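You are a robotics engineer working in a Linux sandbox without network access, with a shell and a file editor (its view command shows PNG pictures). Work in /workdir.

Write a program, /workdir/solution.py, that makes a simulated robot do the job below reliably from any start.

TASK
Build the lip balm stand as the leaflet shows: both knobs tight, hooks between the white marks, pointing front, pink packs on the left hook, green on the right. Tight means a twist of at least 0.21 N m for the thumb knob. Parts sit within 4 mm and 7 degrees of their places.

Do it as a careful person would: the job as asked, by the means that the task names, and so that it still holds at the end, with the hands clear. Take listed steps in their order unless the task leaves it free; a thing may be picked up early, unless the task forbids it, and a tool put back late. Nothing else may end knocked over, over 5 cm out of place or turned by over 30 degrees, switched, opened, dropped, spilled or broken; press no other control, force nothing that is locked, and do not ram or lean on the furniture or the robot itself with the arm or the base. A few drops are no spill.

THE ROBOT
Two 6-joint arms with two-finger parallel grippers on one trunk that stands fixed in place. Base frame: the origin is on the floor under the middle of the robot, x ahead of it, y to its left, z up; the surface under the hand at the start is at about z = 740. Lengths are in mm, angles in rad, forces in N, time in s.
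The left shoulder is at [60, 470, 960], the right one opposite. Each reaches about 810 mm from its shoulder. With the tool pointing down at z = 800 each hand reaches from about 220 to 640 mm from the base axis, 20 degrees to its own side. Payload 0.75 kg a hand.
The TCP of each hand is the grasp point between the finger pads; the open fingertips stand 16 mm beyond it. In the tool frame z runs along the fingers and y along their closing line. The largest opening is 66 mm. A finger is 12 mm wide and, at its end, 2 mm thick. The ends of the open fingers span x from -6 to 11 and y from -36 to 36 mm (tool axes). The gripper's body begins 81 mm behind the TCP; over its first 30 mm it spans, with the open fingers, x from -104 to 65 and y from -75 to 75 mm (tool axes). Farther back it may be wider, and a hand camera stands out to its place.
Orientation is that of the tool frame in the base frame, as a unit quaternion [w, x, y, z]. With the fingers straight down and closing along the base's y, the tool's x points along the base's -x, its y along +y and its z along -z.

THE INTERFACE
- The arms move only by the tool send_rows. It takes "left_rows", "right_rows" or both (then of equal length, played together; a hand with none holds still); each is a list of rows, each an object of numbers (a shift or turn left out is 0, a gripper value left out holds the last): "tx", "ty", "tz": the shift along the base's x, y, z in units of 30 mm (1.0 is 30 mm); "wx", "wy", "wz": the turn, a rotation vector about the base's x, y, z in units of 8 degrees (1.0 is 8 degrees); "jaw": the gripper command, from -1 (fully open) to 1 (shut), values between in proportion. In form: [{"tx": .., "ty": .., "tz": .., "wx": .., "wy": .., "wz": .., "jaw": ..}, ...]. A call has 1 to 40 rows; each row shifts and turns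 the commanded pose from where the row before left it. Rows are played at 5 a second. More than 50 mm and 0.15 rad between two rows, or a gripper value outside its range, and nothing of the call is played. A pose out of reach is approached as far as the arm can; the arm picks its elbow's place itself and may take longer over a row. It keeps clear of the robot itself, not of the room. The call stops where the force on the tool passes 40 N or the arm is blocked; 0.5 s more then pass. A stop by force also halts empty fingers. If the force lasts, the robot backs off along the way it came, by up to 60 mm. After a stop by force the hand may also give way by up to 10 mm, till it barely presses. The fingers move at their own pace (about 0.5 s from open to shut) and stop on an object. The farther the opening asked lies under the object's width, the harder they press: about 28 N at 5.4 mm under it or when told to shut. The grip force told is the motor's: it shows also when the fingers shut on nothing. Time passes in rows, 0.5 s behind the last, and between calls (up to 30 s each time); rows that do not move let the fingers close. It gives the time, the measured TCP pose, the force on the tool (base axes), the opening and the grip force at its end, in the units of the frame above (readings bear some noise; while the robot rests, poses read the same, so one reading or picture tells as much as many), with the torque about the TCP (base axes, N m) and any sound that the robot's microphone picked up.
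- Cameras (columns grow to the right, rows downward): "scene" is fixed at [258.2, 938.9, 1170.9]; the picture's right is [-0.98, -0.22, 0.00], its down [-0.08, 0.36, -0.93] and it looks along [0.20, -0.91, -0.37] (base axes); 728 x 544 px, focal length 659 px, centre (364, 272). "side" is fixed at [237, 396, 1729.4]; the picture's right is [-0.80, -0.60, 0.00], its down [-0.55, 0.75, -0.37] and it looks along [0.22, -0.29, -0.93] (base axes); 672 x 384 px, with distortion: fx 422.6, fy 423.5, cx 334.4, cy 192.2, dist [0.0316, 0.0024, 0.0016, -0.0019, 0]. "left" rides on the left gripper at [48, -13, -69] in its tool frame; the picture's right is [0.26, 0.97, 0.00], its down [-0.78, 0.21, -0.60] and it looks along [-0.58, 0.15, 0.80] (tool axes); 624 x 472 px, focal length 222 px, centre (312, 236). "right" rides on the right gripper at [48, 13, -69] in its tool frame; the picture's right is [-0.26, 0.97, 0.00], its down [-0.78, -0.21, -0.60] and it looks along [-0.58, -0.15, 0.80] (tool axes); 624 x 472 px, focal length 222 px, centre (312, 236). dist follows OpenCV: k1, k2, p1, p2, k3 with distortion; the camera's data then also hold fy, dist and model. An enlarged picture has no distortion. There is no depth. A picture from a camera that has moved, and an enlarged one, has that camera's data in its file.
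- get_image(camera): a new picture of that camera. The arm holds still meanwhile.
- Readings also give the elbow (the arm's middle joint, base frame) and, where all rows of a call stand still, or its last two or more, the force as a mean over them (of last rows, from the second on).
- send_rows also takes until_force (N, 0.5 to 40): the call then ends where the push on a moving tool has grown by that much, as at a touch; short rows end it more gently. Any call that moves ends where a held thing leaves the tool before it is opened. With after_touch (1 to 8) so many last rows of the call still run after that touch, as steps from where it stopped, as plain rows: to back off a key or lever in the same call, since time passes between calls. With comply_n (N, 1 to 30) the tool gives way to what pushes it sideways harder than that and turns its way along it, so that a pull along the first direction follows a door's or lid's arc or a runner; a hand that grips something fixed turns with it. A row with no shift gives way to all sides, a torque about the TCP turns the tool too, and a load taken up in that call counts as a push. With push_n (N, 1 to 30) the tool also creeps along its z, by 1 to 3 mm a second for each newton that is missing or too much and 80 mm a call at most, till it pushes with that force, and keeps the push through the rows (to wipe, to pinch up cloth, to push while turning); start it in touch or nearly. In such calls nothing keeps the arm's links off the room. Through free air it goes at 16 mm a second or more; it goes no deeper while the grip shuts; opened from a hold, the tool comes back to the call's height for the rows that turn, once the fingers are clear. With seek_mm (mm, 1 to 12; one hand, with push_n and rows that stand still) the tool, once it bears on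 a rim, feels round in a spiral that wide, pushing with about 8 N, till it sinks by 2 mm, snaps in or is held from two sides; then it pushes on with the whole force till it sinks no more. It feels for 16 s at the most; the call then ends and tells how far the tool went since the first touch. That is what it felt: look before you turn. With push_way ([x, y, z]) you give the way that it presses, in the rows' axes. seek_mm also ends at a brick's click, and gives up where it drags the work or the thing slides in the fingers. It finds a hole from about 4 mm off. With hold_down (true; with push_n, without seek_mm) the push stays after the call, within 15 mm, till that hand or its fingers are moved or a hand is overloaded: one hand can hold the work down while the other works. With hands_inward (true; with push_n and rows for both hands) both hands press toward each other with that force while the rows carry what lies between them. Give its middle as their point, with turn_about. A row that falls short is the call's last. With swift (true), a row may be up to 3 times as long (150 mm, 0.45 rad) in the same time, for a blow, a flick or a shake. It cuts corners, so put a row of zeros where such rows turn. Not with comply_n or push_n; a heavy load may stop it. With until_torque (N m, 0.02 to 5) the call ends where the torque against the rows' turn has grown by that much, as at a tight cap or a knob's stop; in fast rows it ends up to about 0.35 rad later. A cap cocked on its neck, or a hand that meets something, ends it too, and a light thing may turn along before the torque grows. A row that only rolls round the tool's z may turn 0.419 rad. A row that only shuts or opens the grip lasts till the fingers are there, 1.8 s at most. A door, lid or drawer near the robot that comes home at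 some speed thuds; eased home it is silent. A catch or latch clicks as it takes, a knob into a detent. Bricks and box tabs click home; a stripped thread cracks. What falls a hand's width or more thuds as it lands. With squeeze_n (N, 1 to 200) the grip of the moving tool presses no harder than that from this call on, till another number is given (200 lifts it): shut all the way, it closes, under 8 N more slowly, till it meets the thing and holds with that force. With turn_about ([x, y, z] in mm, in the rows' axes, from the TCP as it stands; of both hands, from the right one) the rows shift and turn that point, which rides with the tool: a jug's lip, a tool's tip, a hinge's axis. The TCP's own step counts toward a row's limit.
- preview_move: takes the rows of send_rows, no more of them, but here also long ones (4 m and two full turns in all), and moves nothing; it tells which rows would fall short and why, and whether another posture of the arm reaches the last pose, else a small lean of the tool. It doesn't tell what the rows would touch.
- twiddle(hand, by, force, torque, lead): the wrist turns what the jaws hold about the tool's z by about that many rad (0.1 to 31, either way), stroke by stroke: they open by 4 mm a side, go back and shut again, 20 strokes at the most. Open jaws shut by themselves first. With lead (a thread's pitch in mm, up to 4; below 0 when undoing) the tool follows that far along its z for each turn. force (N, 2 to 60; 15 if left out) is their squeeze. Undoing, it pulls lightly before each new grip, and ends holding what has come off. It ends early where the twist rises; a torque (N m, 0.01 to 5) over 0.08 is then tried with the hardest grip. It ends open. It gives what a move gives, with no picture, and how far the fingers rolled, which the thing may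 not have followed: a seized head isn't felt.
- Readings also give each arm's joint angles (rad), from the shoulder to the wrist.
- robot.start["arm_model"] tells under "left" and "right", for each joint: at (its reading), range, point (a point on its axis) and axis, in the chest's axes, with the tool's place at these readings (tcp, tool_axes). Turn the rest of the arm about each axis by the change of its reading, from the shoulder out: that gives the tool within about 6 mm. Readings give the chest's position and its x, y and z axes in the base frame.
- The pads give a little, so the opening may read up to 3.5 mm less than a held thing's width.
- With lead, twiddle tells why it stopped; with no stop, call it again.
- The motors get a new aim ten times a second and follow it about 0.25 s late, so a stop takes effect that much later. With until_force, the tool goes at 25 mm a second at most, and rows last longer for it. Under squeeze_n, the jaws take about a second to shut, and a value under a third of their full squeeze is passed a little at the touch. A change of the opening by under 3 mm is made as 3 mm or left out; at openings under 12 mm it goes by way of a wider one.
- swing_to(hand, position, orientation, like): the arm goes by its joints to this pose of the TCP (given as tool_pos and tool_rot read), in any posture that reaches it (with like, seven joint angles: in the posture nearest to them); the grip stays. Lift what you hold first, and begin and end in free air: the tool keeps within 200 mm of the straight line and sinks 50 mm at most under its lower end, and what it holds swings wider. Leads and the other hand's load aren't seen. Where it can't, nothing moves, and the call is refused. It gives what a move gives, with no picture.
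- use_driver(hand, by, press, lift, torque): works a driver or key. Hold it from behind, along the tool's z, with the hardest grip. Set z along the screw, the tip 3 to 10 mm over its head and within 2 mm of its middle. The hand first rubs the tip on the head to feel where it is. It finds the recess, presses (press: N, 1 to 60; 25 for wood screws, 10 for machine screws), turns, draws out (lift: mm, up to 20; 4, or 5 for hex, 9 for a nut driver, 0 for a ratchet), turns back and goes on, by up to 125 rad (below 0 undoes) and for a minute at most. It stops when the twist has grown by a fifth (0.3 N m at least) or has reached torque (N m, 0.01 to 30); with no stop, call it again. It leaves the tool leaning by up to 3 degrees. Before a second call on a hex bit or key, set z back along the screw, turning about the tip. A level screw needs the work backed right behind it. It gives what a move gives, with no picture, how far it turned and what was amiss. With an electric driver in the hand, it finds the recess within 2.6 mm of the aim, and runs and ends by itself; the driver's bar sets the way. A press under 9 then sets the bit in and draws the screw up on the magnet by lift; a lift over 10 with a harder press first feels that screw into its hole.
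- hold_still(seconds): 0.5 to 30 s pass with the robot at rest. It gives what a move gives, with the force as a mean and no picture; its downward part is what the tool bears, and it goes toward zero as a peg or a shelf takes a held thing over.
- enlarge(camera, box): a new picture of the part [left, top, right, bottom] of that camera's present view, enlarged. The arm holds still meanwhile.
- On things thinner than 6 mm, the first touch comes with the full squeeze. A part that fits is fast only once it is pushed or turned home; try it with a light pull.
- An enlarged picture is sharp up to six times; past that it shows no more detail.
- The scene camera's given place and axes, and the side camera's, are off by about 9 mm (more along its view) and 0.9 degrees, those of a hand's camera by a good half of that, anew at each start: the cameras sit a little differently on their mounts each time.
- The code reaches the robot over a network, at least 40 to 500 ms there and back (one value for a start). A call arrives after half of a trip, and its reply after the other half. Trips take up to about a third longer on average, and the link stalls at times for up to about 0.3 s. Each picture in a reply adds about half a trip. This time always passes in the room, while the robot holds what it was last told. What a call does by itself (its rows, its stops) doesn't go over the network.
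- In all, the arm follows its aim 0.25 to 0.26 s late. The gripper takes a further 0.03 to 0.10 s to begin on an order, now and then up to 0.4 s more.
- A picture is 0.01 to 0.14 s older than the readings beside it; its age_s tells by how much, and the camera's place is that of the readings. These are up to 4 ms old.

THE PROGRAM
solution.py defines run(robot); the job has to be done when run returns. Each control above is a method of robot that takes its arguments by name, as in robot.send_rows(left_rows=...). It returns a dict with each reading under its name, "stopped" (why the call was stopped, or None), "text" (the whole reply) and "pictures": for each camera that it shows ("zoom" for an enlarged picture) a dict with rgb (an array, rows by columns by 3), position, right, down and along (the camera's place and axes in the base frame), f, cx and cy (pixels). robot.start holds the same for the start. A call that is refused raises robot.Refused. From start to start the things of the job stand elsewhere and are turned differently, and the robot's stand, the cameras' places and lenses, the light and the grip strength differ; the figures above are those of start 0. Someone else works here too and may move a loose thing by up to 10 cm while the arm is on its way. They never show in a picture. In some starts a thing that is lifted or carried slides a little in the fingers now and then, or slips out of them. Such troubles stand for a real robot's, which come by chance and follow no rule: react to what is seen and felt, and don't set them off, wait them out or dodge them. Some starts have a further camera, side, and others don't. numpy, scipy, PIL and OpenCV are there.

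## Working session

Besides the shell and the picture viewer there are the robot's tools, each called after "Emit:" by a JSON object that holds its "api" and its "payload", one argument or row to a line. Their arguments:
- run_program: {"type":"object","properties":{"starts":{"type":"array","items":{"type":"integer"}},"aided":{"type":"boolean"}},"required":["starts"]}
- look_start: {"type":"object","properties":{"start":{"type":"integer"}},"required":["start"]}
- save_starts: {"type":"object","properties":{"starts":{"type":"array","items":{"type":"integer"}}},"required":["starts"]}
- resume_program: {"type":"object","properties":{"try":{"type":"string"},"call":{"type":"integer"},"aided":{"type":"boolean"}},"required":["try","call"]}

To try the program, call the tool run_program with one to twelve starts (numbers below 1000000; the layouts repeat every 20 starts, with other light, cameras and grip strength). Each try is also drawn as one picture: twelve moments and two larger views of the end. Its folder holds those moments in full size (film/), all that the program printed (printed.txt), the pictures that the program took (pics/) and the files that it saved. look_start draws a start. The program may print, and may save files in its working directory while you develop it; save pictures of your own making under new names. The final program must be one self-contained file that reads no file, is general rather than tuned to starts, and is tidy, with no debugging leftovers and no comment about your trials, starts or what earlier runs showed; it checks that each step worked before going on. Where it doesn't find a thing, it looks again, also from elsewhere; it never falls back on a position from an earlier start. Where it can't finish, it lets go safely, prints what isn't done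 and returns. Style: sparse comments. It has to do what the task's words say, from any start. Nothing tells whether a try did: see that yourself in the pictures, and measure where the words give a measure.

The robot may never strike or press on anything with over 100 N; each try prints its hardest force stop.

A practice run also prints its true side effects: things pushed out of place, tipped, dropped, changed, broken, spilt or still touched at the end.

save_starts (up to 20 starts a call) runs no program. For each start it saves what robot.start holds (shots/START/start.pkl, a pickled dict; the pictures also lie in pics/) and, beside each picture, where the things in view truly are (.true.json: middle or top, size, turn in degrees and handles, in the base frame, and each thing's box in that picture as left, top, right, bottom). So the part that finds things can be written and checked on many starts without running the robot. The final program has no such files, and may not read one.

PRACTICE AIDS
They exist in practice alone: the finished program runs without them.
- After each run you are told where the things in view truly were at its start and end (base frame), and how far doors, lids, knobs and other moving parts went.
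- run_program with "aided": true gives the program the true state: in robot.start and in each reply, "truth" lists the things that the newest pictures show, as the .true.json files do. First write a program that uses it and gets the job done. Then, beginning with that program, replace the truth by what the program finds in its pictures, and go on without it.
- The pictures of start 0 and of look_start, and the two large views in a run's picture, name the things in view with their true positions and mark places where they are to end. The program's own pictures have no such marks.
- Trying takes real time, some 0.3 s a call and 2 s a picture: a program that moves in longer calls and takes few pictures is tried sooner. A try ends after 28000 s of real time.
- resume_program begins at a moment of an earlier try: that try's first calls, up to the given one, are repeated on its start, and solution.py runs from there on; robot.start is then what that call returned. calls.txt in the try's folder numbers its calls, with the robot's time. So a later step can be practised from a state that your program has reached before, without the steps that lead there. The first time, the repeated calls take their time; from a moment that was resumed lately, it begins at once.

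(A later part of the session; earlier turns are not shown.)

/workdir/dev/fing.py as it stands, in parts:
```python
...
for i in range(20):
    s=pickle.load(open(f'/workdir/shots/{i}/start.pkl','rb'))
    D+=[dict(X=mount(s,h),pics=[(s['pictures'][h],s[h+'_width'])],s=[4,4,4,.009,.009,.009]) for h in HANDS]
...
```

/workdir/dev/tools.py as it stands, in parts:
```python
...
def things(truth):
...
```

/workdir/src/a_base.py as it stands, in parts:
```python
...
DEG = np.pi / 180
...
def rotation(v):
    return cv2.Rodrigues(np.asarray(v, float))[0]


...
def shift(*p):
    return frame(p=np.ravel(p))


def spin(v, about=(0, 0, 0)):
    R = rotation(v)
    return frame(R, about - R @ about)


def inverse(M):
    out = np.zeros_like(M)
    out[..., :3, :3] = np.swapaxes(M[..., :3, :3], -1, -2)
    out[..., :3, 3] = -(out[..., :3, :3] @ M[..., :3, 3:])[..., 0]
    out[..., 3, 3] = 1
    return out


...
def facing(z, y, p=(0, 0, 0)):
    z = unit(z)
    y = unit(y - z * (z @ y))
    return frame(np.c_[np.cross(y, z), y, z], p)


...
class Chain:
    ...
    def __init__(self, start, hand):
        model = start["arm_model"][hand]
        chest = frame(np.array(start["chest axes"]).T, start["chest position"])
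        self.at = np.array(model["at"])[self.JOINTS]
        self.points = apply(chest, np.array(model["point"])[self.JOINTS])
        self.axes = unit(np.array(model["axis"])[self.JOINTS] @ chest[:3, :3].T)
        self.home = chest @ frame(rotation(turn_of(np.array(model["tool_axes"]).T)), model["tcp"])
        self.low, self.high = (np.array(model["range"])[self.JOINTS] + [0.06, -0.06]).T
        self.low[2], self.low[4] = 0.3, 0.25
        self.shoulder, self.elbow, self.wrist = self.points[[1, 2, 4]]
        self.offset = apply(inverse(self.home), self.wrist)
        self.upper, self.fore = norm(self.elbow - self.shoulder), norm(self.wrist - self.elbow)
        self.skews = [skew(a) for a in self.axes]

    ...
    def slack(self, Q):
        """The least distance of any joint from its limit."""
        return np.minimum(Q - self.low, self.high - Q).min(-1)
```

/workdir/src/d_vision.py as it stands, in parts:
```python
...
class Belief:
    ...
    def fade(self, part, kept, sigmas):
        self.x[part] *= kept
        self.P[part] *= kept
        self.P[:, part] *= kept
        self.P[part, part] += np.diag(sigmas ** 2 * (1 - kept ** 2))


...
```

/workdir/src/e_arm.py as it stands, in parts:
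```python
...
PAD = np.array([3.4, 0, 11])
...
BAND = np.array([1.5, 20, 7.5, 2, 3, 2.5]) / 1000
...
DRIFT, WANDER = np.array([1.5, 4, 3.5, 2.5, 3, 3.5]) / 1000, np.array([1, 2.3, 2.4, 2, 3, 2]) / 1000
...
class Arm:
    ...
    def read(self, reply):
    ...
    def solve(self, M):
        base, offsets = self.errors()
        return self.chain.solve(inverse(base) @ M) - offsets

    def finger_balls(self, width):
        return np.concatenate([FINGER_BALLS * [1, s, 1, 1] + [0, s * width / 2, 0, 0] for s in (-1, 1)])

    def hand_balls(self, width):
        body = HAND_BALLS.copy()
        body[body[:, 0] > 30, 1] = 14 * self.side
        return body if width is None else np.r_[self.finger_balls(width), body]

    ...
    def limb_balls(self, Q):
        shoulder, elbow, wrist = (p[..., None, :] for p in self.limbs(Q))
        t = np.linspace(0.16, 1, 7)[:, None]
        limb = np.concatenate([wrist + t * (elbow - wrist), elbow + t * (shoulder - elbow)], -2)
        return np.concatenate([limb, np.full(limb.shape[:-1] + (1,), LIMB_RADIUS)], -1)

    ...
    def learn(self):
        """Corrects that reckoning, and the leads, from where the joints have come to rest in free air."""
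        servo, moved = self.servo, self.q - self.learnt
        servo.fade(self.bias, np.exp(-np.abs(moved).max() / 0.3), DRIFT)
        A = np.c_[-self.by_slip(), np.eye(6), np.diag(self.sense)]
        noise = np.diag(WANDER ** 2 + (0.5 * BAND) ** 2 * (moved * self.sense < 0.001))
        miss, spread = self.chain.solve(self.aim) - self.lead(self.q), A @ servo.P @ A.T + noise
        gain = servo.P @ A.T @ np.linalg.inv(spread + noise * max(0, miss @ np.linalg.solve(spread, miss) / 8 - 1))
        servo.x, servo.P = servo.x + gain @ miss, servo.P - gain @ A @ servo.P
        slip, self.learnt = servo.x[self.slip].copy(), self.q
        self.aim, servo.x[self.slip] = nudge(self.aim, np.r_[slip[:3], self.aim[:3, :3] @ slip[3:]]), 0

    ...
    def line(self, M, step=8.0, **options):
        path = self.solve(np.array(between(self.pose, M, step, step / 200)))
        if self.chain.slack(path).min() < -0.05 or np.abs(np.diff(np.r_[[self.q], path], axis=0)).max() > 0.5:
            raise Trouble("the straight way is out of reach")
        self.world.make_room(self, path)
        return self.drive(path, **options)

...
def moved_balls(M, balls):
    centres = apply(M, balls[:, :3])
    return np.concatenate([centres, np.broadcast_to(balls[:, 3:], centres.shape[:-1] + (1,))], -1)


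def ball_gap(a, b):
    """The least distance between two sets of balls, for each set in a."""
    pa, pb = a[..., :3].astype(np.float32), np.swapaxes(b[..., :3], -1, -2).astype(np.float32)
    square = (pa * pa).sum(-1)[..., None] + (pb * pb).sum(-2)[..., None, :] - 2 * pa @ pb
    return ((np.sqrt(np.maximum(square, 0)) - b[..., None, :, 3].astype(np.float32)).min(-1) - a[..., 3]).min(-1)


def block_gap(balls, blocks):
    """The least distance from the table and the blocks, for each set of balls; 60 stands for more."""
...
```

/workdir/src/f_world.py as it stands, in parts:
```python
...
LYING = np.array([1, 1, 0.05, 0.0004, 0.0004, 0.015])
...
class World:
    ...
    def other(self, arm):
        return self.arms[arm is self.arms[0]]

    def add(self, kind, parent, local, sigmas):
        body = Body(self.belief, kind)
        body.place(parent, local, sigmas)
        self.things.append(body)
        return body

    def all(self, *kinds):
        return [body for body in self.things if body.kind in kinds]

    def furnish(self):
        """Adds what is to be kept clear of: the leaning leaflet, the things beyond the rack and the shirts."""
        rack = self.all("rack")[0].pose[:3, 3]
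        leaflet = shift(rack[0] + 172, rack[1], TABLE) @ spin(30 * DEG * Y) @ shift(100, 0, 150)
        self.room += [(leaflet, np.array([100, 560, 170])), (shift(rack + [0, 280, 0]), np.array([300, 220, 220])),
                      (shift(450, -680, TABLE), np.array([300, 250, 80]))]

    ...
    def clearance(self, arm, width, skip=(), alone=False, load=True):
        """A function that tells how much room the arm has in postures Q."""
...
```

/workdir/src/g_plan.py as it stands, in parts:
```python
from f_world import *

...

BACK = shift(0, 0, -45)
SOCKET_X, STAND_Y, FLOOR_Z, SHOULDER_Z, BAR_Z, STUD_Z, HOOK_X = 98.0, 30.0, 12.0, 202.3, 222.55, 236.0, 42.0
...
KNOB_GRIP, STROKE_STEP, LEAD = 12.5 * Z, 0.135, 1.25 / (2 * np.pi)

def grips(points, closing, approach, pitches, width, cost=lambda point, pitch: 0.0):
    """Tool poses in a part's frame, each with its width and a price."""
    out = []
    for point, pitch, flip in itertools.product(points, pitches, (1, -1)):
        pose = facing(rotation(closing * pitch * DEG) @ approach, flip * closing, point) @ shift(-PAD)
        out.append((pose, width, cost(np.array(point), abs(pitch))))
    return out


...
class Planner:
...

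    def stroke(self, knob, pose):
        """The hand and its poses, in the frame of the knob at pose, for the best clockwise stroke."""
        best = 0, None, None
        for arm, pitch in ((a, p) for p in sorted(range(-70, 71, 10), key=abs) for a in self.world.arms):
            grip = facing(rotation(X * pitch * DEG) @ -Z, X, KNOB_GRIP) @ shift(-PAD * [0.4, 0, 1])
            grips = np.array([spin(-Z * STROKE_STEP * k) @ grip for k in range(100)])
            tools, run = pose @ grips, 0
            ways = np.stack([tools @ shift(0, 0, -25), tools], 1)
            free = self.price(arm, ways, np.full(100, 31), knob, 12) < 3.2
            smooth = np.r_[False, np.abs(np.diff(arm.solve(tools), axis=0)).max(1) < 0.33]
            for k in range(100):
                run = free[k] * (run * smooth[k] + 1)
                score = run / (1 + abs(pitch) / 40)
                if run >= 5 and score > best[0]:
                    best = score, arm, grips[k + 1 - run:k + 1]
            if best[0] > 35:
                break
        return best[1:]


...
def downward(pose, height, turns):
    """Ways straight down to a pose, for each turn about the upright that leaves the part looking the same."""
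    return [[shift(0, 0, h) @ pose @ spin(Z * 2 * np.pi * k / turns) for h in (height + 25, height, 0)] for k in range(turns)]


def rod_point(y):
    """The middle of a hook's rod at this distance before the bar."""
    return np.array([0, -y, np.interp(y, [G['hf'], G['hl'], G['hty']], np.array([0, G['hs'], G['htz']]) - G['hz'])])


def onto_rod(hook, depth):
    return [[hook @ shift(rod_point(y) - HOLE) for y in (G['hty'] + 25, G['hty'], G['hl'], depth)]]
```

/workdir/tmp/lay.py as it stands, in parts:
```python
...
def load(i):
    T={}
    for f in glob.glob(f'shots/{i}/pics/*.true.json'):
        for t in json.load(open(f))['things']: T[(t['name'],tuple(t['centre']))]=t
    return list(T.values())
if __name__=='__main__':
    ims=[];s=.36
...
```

View /workdir/tmp/a.png

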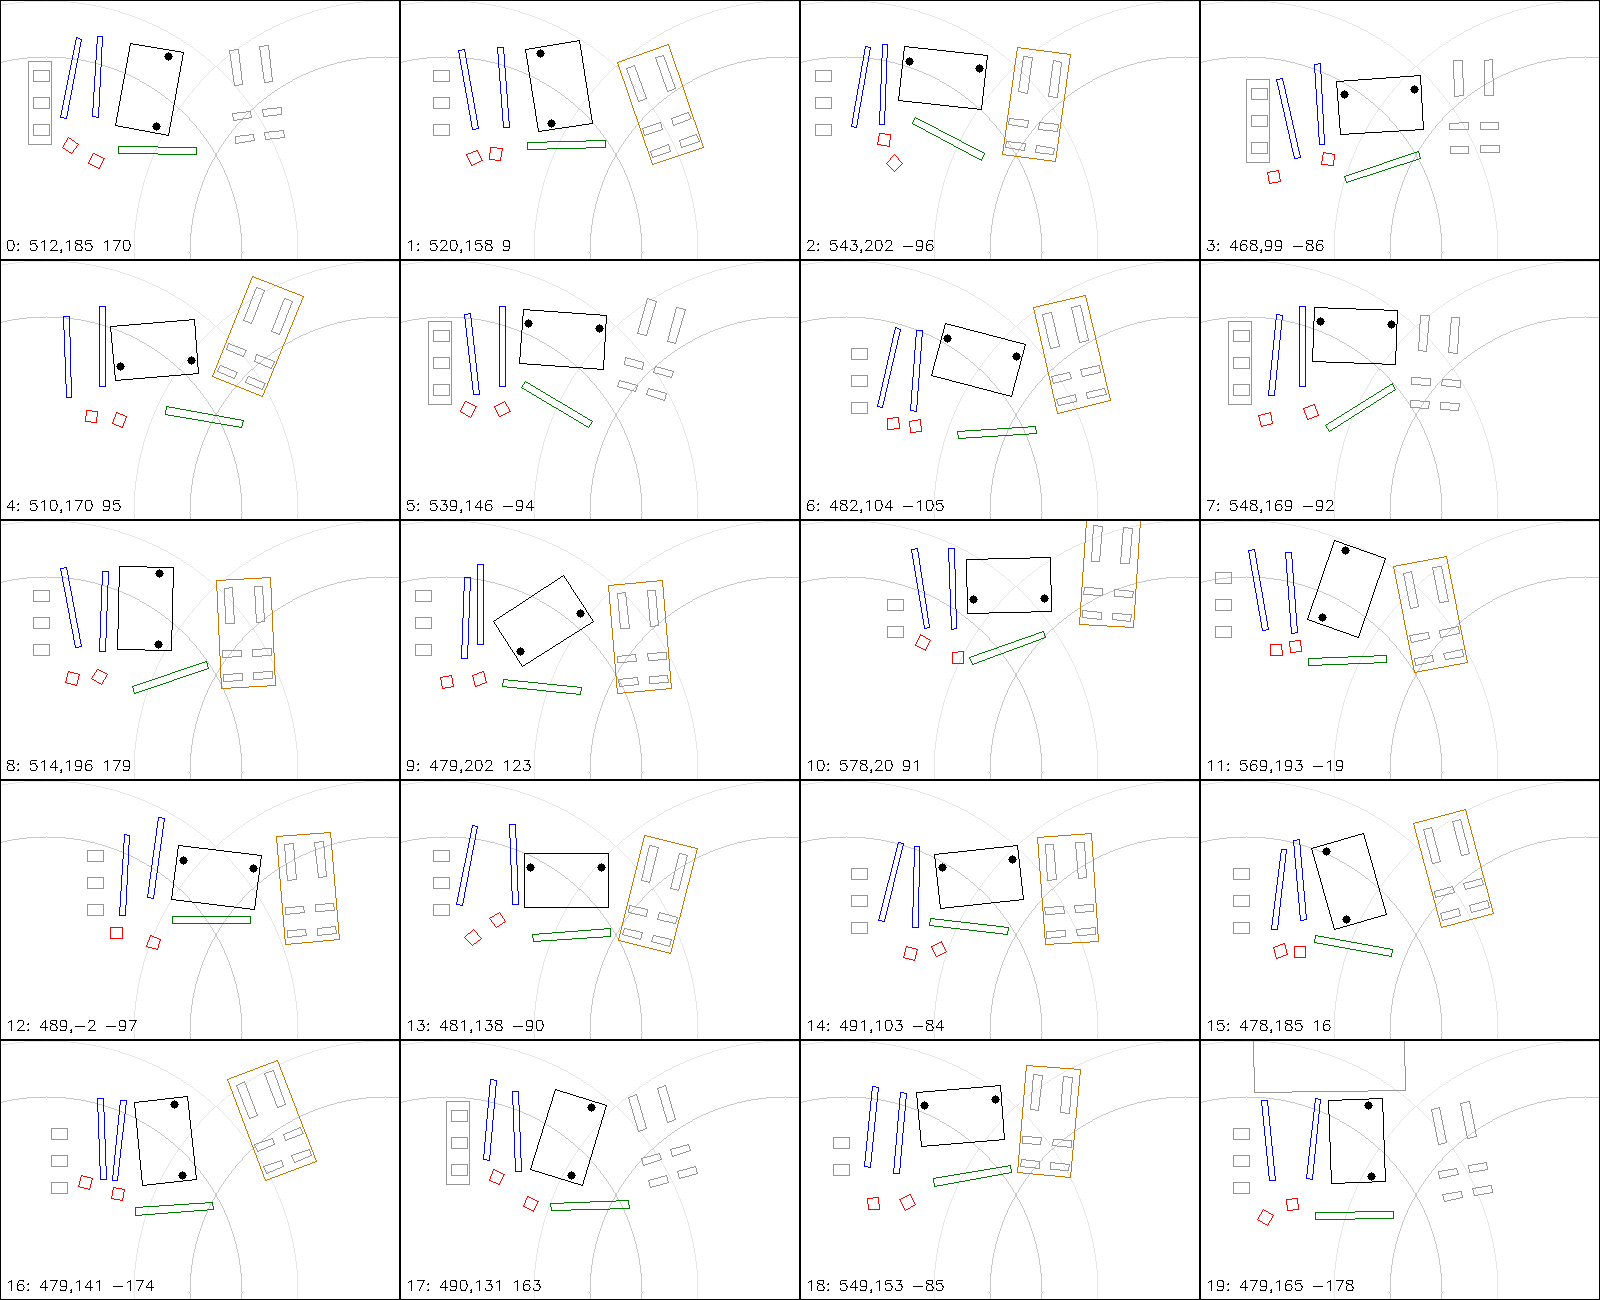

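```bash
cd /workdir; cp -r src tmp/src_bak1; python - <<'E'
import re
def sub(f,a,b,n=1):
    s=open(f).read(); assert s.count(a)>=1,(f,a); open(f,'w').write(s.replace(a,b) if n==0 else s.replace(a,b,n))
sub('src/a_base.py','''        self.low, self.high = (np.array(model["range"])[self.JOINTS] + [0.06, -0.06]).T
        self.low[2], self.low[4] = 0.3, 0.25
''','''        self.least, self.most = (np.array(model["range"])[self.JOINTS] + [0.01, -0.01]).T
        self.least[[2, 4]] = 0.15, 0.1
        self.low, self.high = self.least + [0.05, 0.05, 0.27, 0.05, 0.15, 0.05], self.most - 0.05
''')
sub('src/a_base.py','''        """The least distance of any joint from its limit."""
        return np.minimum(Q - self.low, self.high - Q).min(-1)
''','''        """The least distance of any joint from the limits that plans keep to."""
        return np.minimum(Q - self.low, self.high - Q).min(-1)

    def follows(self, Q):
        return ((Q > self.least) & (Q < self.most)).all() and np.abs(np.diff(Q, axis=0)).max() < 0.5
''')
sub('src/e_arm.py','''if self.chain.slack(path).min() < -0.05 or np.abs(np.diff(np.r_[[self.q], path], axis=0)).max() > 0.5:''','''if not self.chain.follows(np.r_[[self.q], path]):''')
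sub('src/e_arm.py','''servo.fade(self.bias, np.exp(-np.abs(moved).max() / 0.3), DRIFT)''','''servo.fade(self.bias, np.exp(-np.abs(moved).max() / 0.3), DRIFT)
        servo.P[self.bias, self.bias] += np.diag((0.4 * DRIFT) ** 2)''')
sub('src/e_arm.py','''(0.5 * BAND) ** 2 * (moved * self.sense < 0.001))''','''(0.5 * BAND) ** 2 * (self.sense == 0))''')
s=open('src/g_plan.py').read()
a=s.index('def grips('); b=s.index('    def stroke(')
new='''Grip = namedtuple("Grip", "pose width entry span cost")
Grip.__doc__ = "The tool's pose in a part's frame and the opening, while it holds and as it comes, and a price."


def grips(points, closing, approach, pitches, width, cost):
    out = []
    for point, pitch, flip in itertools.product(points, pitches, (1, -1)):
        pose = facing(rotation(closing * pitch * DEG) @ approach, flip * closing, point) @ shift(-PAD)
        out.append(Grip(pose, width, pose, width, cost(np.array(point), abs(pitch))))
    return out


def post_grips():
    """A post that lies close to something tall is taken askew; it rolls flat against the pads."""
    out, places = [], np.outer([45, 75, 100, 125, 150, 175], Z)
    for closing, approach in [(X, Y), (X, -Y), (Y, X), (Y, -X)]:
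        def price(point, pitch):
            return abs(point[2] - 110) / 60 + pitch / 60
        out += grips(places, closing, approach, range(-60, 61, 15), 16, price)
        for roll in np.array([-24, -14, 14, 24]) * DEG:
            for grip in grips(places[:4] - 12 * abs(roll) * approach, closing, approach, range(-45, 46, 15), 16, price):
                out.append(grip._replace(entry=spin(roll * Z) @ grip.pose, span=round(16 + 12 * abs(roll)), cost=grip.cost + 6 * abs(roll)))
    return out


def all_grips(kind):
    ring = range(-165, 181, 15)
    if kind == "post":
        return post_grips()
    if kind == "bar":
        points = [(x, 0, 10) for x in (-60, -30, 0, 30, 60)]
        return (grips(points, Y, -Z, ring, 6, lambda p, a: abs(p[0]) / 25 + a / 120)
                + grips(points, Z, Y, ring, 20, lambda p, a: abs(p[0]) / 25 + 1.5))
    if kind == "knob":
        round_ = sum((grips([KNOB_GRIP], rotation(Z * a * DEG) @ X, -Z, ring, 30, lambda p, a: a / 40) for a in range(0, 180, 15)), [])
        return [grip._replace(pose=grip.pose @ shift(PAD * X), entry=grip.pose @ shift(PAD * X)) for grip in round_]
    if kind == "hook":
        return (grips([(0, 0, -1), (-9, 0, -5), (9, 0, -5)], Y, -Z, range(-105, 106, 15), 12, lambda p, a: abs(p[0]) / 15)
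                + sum((grips([rod_point(y) for y in (24, 45, 68)], rotation(Y * roll * DEG) @ X, Y, ring, 4,
                             lambda p, a: 0.6 - p[1] / 60 + abs(roll) / 90) for roll in range(-60, 91, 15)), []))
    points = [(s * x, 0, z) for s in (-1, 1) for x, z in ((16, 104), (16, 87), (20, 55), (20, 28))] + [(0, 0, 7), (0, 0, 86)]
    return grips(points, Y, -Z, ring, 2, lambda p, a: 0.6 * (p[2] < 80))


def stacked(grips):
    return Grip(*(np.array(values) for values in zip(*grips)))


def pick(grips, k):
    return Grip(*(values[k] for values in grips))


def fitting_grips(arm, kind):
    """The grips at which only the pads meet the part."""
    grips, aloft = stacked(all_grips(kind)), shift(0, 0, 1e4)
    blocks, good = [(aloft @ pose, half) for pose, half in SHAPES[kind].blocks], np.zeros(len(grips.pose), bool)
    for width in set(grips.width):
        k = grips.width == width
        good[k] = block_gap(moved_balls(aloft @ grips.pose[k], arm.hand_balls(width + 6)), blocks) > 1.4
    return pick(grips, good)


Plan = namedtuple("Plan", "cost arm grip meeting second", defaults=(None, None))


class Planner:
    def __init__(self, world):
        self.world = world
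        self.grips = {kind: fitting_grips(world.arms[0], kind) for kind in ("post", "bar", "knob", "hook", "pink", "green")}

    def price(self, arm, tools, widths, part, spare=6.0):
        """What it costs the arm to go along each row of tool poses; infinite where it can't."""
        Q = arm.solve(tools)
        slack = arm.chain.slack(Q).min(1)
        smooth = np.abs(np.diff(Q, axis=1)).max((1, 2)) < 0.9
        cost, blocks = np.full(len(tools), np.inf), self.world.blocks([part])
        body = self.world.clearance(arm, None, [part], alone=True, load=False)
        for width in set(widths):
            k = np.flatnonzero((slack > 0.05) & smooth & (widths == width))
            if len(k):
                fingers = block_gap(moved_balls(tools[k], arm.finger_balls(width + spare)), blocks).min(1)
                k, fingers = k[fingers > 0.6], fingers[fingers > 0.6]
            if len(k):
                room = body(Q[k].reshape(-1, 6)).reshape(len(k), -1).min(1)
                cost[k] = np.where(room > 1, 8 / (np.abs(room) + 3) + 1.5 / (fingers + 0.5) + 0.12 / slack[k], np.inf)
        return cost

    def taking(self, arm, part, grips):
        at = part.pose @ grips.entry
        return self.price(arm, np.stack([at @ BACK, at @ shift(0, 0, -20), at, LIFT @ at], 1), grips.span, part)

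    def putting(self, arm, part, ways, grips):
        """For each grip the price of the best of the ways, and that way's number."""
        costs = []
        for way in ways:
            tools = np.array(way) @ grips.pose[:, None]
            costs.append(self.price(arm, np.concatenate([tools, tools[:, -1:] @ BACK], 1), grips.width, part))
        return np.min(costs, 0), np.argmin(costs, 0)

    def meeting(self, giver, taker, part, given, taken):
        """Where the part can pass from one hand to the other with these grips: a price and the part's pose."""
        world, n = self.world, 1500
        H = np.tile(np.eye(4), (n, 1, 1))
        H[:, :3, :3] = Rotation.from_quat(world.random.normal(size=(n, 4))).as_matrix()
        H[:, :3, 3] = world.random.uniform([270, -230, 880], [480, 230, 1130], (n, 3)) - H[:, :3, :3] @ part.shape.middle
        Q = [arm.solve(np.stack([H @ grip.pose @ BACK, H @ grip.pose], 1)) for arm, grip in ((giver, given), (taker, taken))]
        slack = np.minimum(giver.chain.slack(Q[0]), taker.chain.slack(Q[1])).min(1)
        slack[np.abs(np.diff(np.concatenate(Q, 2), axis=1)).max((1, 2)) > 0.6] = 0
        k = np.argsort(-slack)[:50]
        k = k[slack[k] > 0.12]
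        if not len(k):
            return np.inf, None
        a, b = Q[0][k, 1], Q[1][k, 1]
        rooms = [world.clearance(arm, 30, [part], alone=True, load=False)(q) for arm, q in ((giver, a), (taker, b))]
        rooms += [block_gap(moved_balls(H[k], part.shape.balls), world.blocks([part])),
                  ball_gap(giver.limb_balls(a), taker.limb_balls(b)),
                  ball_gap(moved_balls(H[k], part.shape.balls), np.concatenate([giver.limb_balls(a), taker.limb_balls(b)], 1))]
        room = np.min(rooms, 0)
        cost = np.where(room > 20, 20 / np.maximum(room, 1) + 0.15 / slack[k], np.inf)
        return cost.min(), H[k[cost.argmin()]]

    def passing(self, giver, part, given, first, second):
        """The cheapest change of hands, from the grips given at the prices first to any grip at the prices second."""
        taker, grips, pairs, plans = self.world.other(giver), self.grips[part.kind], [], []
        second = np.where(grips.span == grips.width, second, np.inf)
        options = [[k for k in np.argsort(cost)[:150] if np.isfinite(cost[k])] for cost in (first, second)]
        if not all(options):
            return None
        theirs = np.array([np.concatenate([moved_balls(grips.pose[j] @ shift(0, 0, back), taker.hand_balls(grips.width[j] + 14))
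                                           for back in (0, -25)]) for j in options[1]])
        for i in options[0]:
            room = ball_gap(theirs, moved_balls(given.pose[i], giver.hand_balls(given.width[i] + 10)))
            opposed = grips.pose[options[1], :3, 2] @ given.pose[i, :3, 2]
            pairs += [(first[i] + second[j] + 25 / r + max(0, o), i, j) for j, r, o in zip(options[1], room, opposed) if r > 6]
        for cost, i, j in sorted(pairs)[:40]:
            if len(plans) < 4:
                extra, pose = self.meeting(giver, taker, part, pick(given, i), pick(grips, j))
                plans += [Plan(cost + extra + 2.5, giver, pick(given, i), pose, pick(grips, j))] * bool(np.isfinite(extra))
        return min(plans, key=lambda plan: plan.cost, default=None)

    def held(self, part):
        pose, width = inverse(part.seat), max(part.parent.width, 0)
        return stacked([Grip(pose, width, pose, width, 0.0)])

    def plan(self, part, ways):
        """How to get the part into a hand that can take it along one of the ways; None if there is no way."""
        world, grips, plans = self.world, self.grips[part.kind], []
        puts = {arm: self.putting(arm, part, ways, grips)[0] + grips.cost for arm in world.arms}
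        if part.parent in world.arms:
            arm, held = part.parent, self.held(part)
            cost = self.putting(arm, part, ways, held)[0][0]
            return Plan(cost, arm, pick(held, 0)) if np.isfinite(cost) else self.passing(arm, part, held, [0], puts[world.other(arm)])
        takes = {arm: self.taking(arm, part, grips) for arm in world.arms}
        for arm in world.arms:
            k = np.argmin(takes[arm] + puts[arm])
            plans.append(Plan((takes[arm] + puts[arm])[k], arm, pick(grips, k)))
        for arm in world.arms:
            first, second = takes[arm] + grips.cost * 0.7, puts[world.other(arm)]
            if first.min() + second.min() + 3.5 < min(plan.cost for plan in plans):
                plans += filter(None, [self.passing(arm, part, grips, first, second)])
        best = min(plans, key=lambda plan: plan.cost)
        return best if np.isfinite(best.cost) else None

'''
s=s[:a]+new+s[b:]
s=s.replace('BACK = shift(0, 0, -45)','BACK, LIFT = shift(0, 0, -45), shift(0, 0, 45)').replace('from f_world import *','from collections import namedtuple\nfrom f_world import *')
open('src/g_plan.py','w').write(s)
E
cat > dev/feas.py <<'E'
from tools import *
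sys.path.insert(0,'/workdir/tmp'); os.chdir('/workdir')
from lay import load
class R: pass
def desc(p):
    if p is None: return 'NONE'
    return f"{p.arm.hand[0].upper()}{'>' if p.second else ''}{'r' if p.grip.span!=p.grip.width else ''}{p.cost:.0f}"
def make(i):
    r=R(); r.start=pickle.load(open(f'shots/{i}/start.pkl','rb')); w=World(r)
    for n,M in things(load(i)): w.add(n,None,M,LYING)
    if not w.all('rack'): c=max((p.pose@[0,0,112,1] for p in w.all('post')),key=lambda v:v[1]); w.add('rack',None,shift(c[0]-65,c[1]+95,740),LYING)
    w.furnish(); return w
def one(i):
    w=make(i); t0=time.time(); P=Planner(w); F=w.all('foot')[0].pose; out=[f'{i:2d} {F[0,3]:.0f},{F[1,3]:.0f},{np.degrees(np.arctan2(F[1,0],F[0,0])):.0f}']
    def do(parts,goals,tag):
        while parts and goals:
            opts=[(P.plan(p,g[0]),p,g) for p in parts for g in goals]; ok=[o for o in opts if o[0]]
            if ok and len(goals)>1:
                g=max(goals,key=lambda g:min([o[0].cost for o in ok if o[2] is g] or [-1])); ok=[o for o in ok if o[2] is g]
            pl,p,g=min(ok,key=lambda o:o[0][0]) if ok else opts[0]
            out.append(tag+":"+desc(pl))
            if not ok:
                gr=P.grips[p.kind]; n=lambda c:int(np.isfinite(c).sum())
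                out.append('['+' '.join(f"{a.hand[0]}t{n(P.taking(a,p,gr))}p{n(P.putting(a,p,g[0],gr)[0])}" for a in w.arms)+']')
            p.local=g[0][0][-1]; parts.remove(p); goals.remove(g)
            if tag=='K':
                a,s=P.stroke(p,p.pose); out.append('(none)' if a is None else f'({a.hand[0]}{len(s)}/{np.degrees(np.arccos(-s[0][2,2])):.0f})')
    class L(list):
        __eq__=lambda a,b:a is b
    do(w.all('post'),[L([downward(F@shift(s*98,30,12),48,4)]) for s in(-1,1)],'P')
    do(w.all('bar'),[L([downward(F@shift(0,30,202.3),42,2)])],'B')
    do(w.all('knob'),[L([downward(F@shift(s*98,30,230),14,3)]) for s in(-1,1)],'K')
    do(w.all('hook'),[L([downward(F@shift(s*42,30,222.3),23,1)]) for s in(-1,1)],'H')
    for d in (28,58):
        for k,s in(('pink',-1),('green',1)):
            ps=[p for p in w.all(k) if p.pose[2,3]<760]; do(ps,[L([onto_rod(F@shift(s*42,30,222.3),d)])],k[0])
    return ' '.join(out)+f' {time.time()-t0:.0f}s'
if __name__=='__main__':
    from multiprocessing import Pool
    with Pool(2) as p:
        for l in p.imap(one,list(map(int,sys.argv[1:])) or range(20)): print(l,flush=True)
E
export OMP_NUM_THREADS=1; cd dev; time python feas.py
```

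```text
 0 512,185,170 P:L3 P:NONE [lt36p76 rt0p0] B:L2 K:L3 (l15/40) K:L1 (l43/0) H:R>8 H:R>10 p:R>8 g:R>6 p:R>6 g:R>5 5s
 1 520,158,9 P:L2 P:Lr6 B:L1 K:L2 (l15/30) K:L1 (l44/0) H:L6 H:R>8 p:NONE [lt16p0 rt73p0] g:L3 p:L2 g:L3 3s
 2 543,202,-96 P:L3 P:L3 B:L3 K:L2 (l16/40) K:L2 (l20/10) H:R>7 H:R>8 p:L1 g:L1 p:L1 g:L1 5s
 3 468,99,-86 P:L2 P:Lr5 B:L2 K:L3 (l13/40) K:L2 (l44/0) H:R4 H:R3 p:R>6 g:L3 p:L1 g:R1 3s
 4 510,170,95 P:L3 P:Lr4 B:L1 K:L2 (l18/30) K:L1 (l44/0) H:R>9 H:R>10 p:NONE [lt0p0 rt29p0] g:NONE [lt0p0 rt73p0] p:NONE [lt0p5 rt74p0] g:R>6 4s
 5 539,146,-94 P:L3 P:Lr4 B:L3 K:L3 (l12/40) K:L2 (l20/20) H:R>7 H:R5 p:R>7 g:L3 p:L1 g:R2 4s
 6 482,104,-105 P:L2 P:Lr4 B:L3 K:L3 (l15/40) K:L2 (l19/10) H:R4 H:R3 p:R>6 g:R>6 p:L1 g:R1 3s
 7 548,169,-92 P:L3 P:Lr4 B:L4 K:L3 (l13/40) K:L2 (l20/20) H:L5 H:R4 p:L2 g:L1 p:L2 g:L1 3s
 8 514,196,179 P:L2 P:Lr7 B:L2 K:L2 (l15/40) K:L1 (l44/0) H:R>8 H:L4 p:R>7 g:L2 p:R>7 g:R>5 5s
 9 479,202,123 P:L3 P:L2 B:L1 K:L2 (l17/20) K:L1 (l44/0) H:R>8 H:R>9 p:L2 g:L1 p:R>7 g:L2 6s
10 578,20,91 P:L>6 P:Lr7 B:L6 K:L>8 (r15/40) K:L2 (l16/30) H:R>12 H:NONE [lt0p0 rt10p1] p:NONE [lt0p0 rt45p0] g:NONE [lt0p0 rt75p0] p:NONE [lt0p0 rt63p0] g:NONE [lt0p0 rt56p0] 3s
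11 569,193,-19 P:L4 P:Lr5 B:L2 K:L3 (l10/40) K:L1 (l43/0) H:L3 H:R>9 p:L1 g:L1 p:L1 g:L1 3s
12 489,-2,-97 P:L>6 P:Lr4 B:R4 K:L>8 (r17/20) K:L2 (l16/30) H:R3 H:R3 p:R2 g:R>7 p:R1 g:R1 5s
13 481,138,-90 P:L2 P:L5 B:L2 K:L2 (l16/40) K:L1 (l44/0) H:R4 H:R4 p:L1 g:L1 p:L2 g:R1 3s
14 491,103,-84 P:L2 P:L4 B:L2 K:L3 (l12/40) K:L1 (l44/0) H:R4 H:R3 p:R>6 g:L2 p:L1 g:R1 3s
15 478,185,16 P:L2 P:L3 B:L1 K:L2 (l19/10) K:L1 (l44/0) H:R>8 H:R>10 p:R>6 g:L2 p:L1 g:L2 3s
16 479,141,-174 P:L2 P:L3 B:L2 K:L2 (l16/40) K:L2 (l44/0) H:R>9 H:R>11 p:R>7 g:R>6 p:R>6 g:R>5 4s
17 490,131,163 P:L2 P:L>r9 B:L2 K:L3 (l13/40) K:L1 (l43/0) H:R>9 H:R>9 p:R>7 g:R>6 p:R>6 g:R>5 5s
18 549,153,-85 P:L3 P:Lr4 B:L3 K:L3 (l10/40) K:L2 (l19/10) H:R>8 H:R6 p:R>6 g:L3 p:L1 g:L3 3s
19 479,165,-178 P:L2 P:Lr6 B:L1 K:L2 (l17/40) K:L3 (l44/0) H:R>8 H:R>8 p:R>7 g:L3 p:R>6 g:R>5 6s
real	0m43.100s
user	1m17.389s
sys	0m3.793s
```

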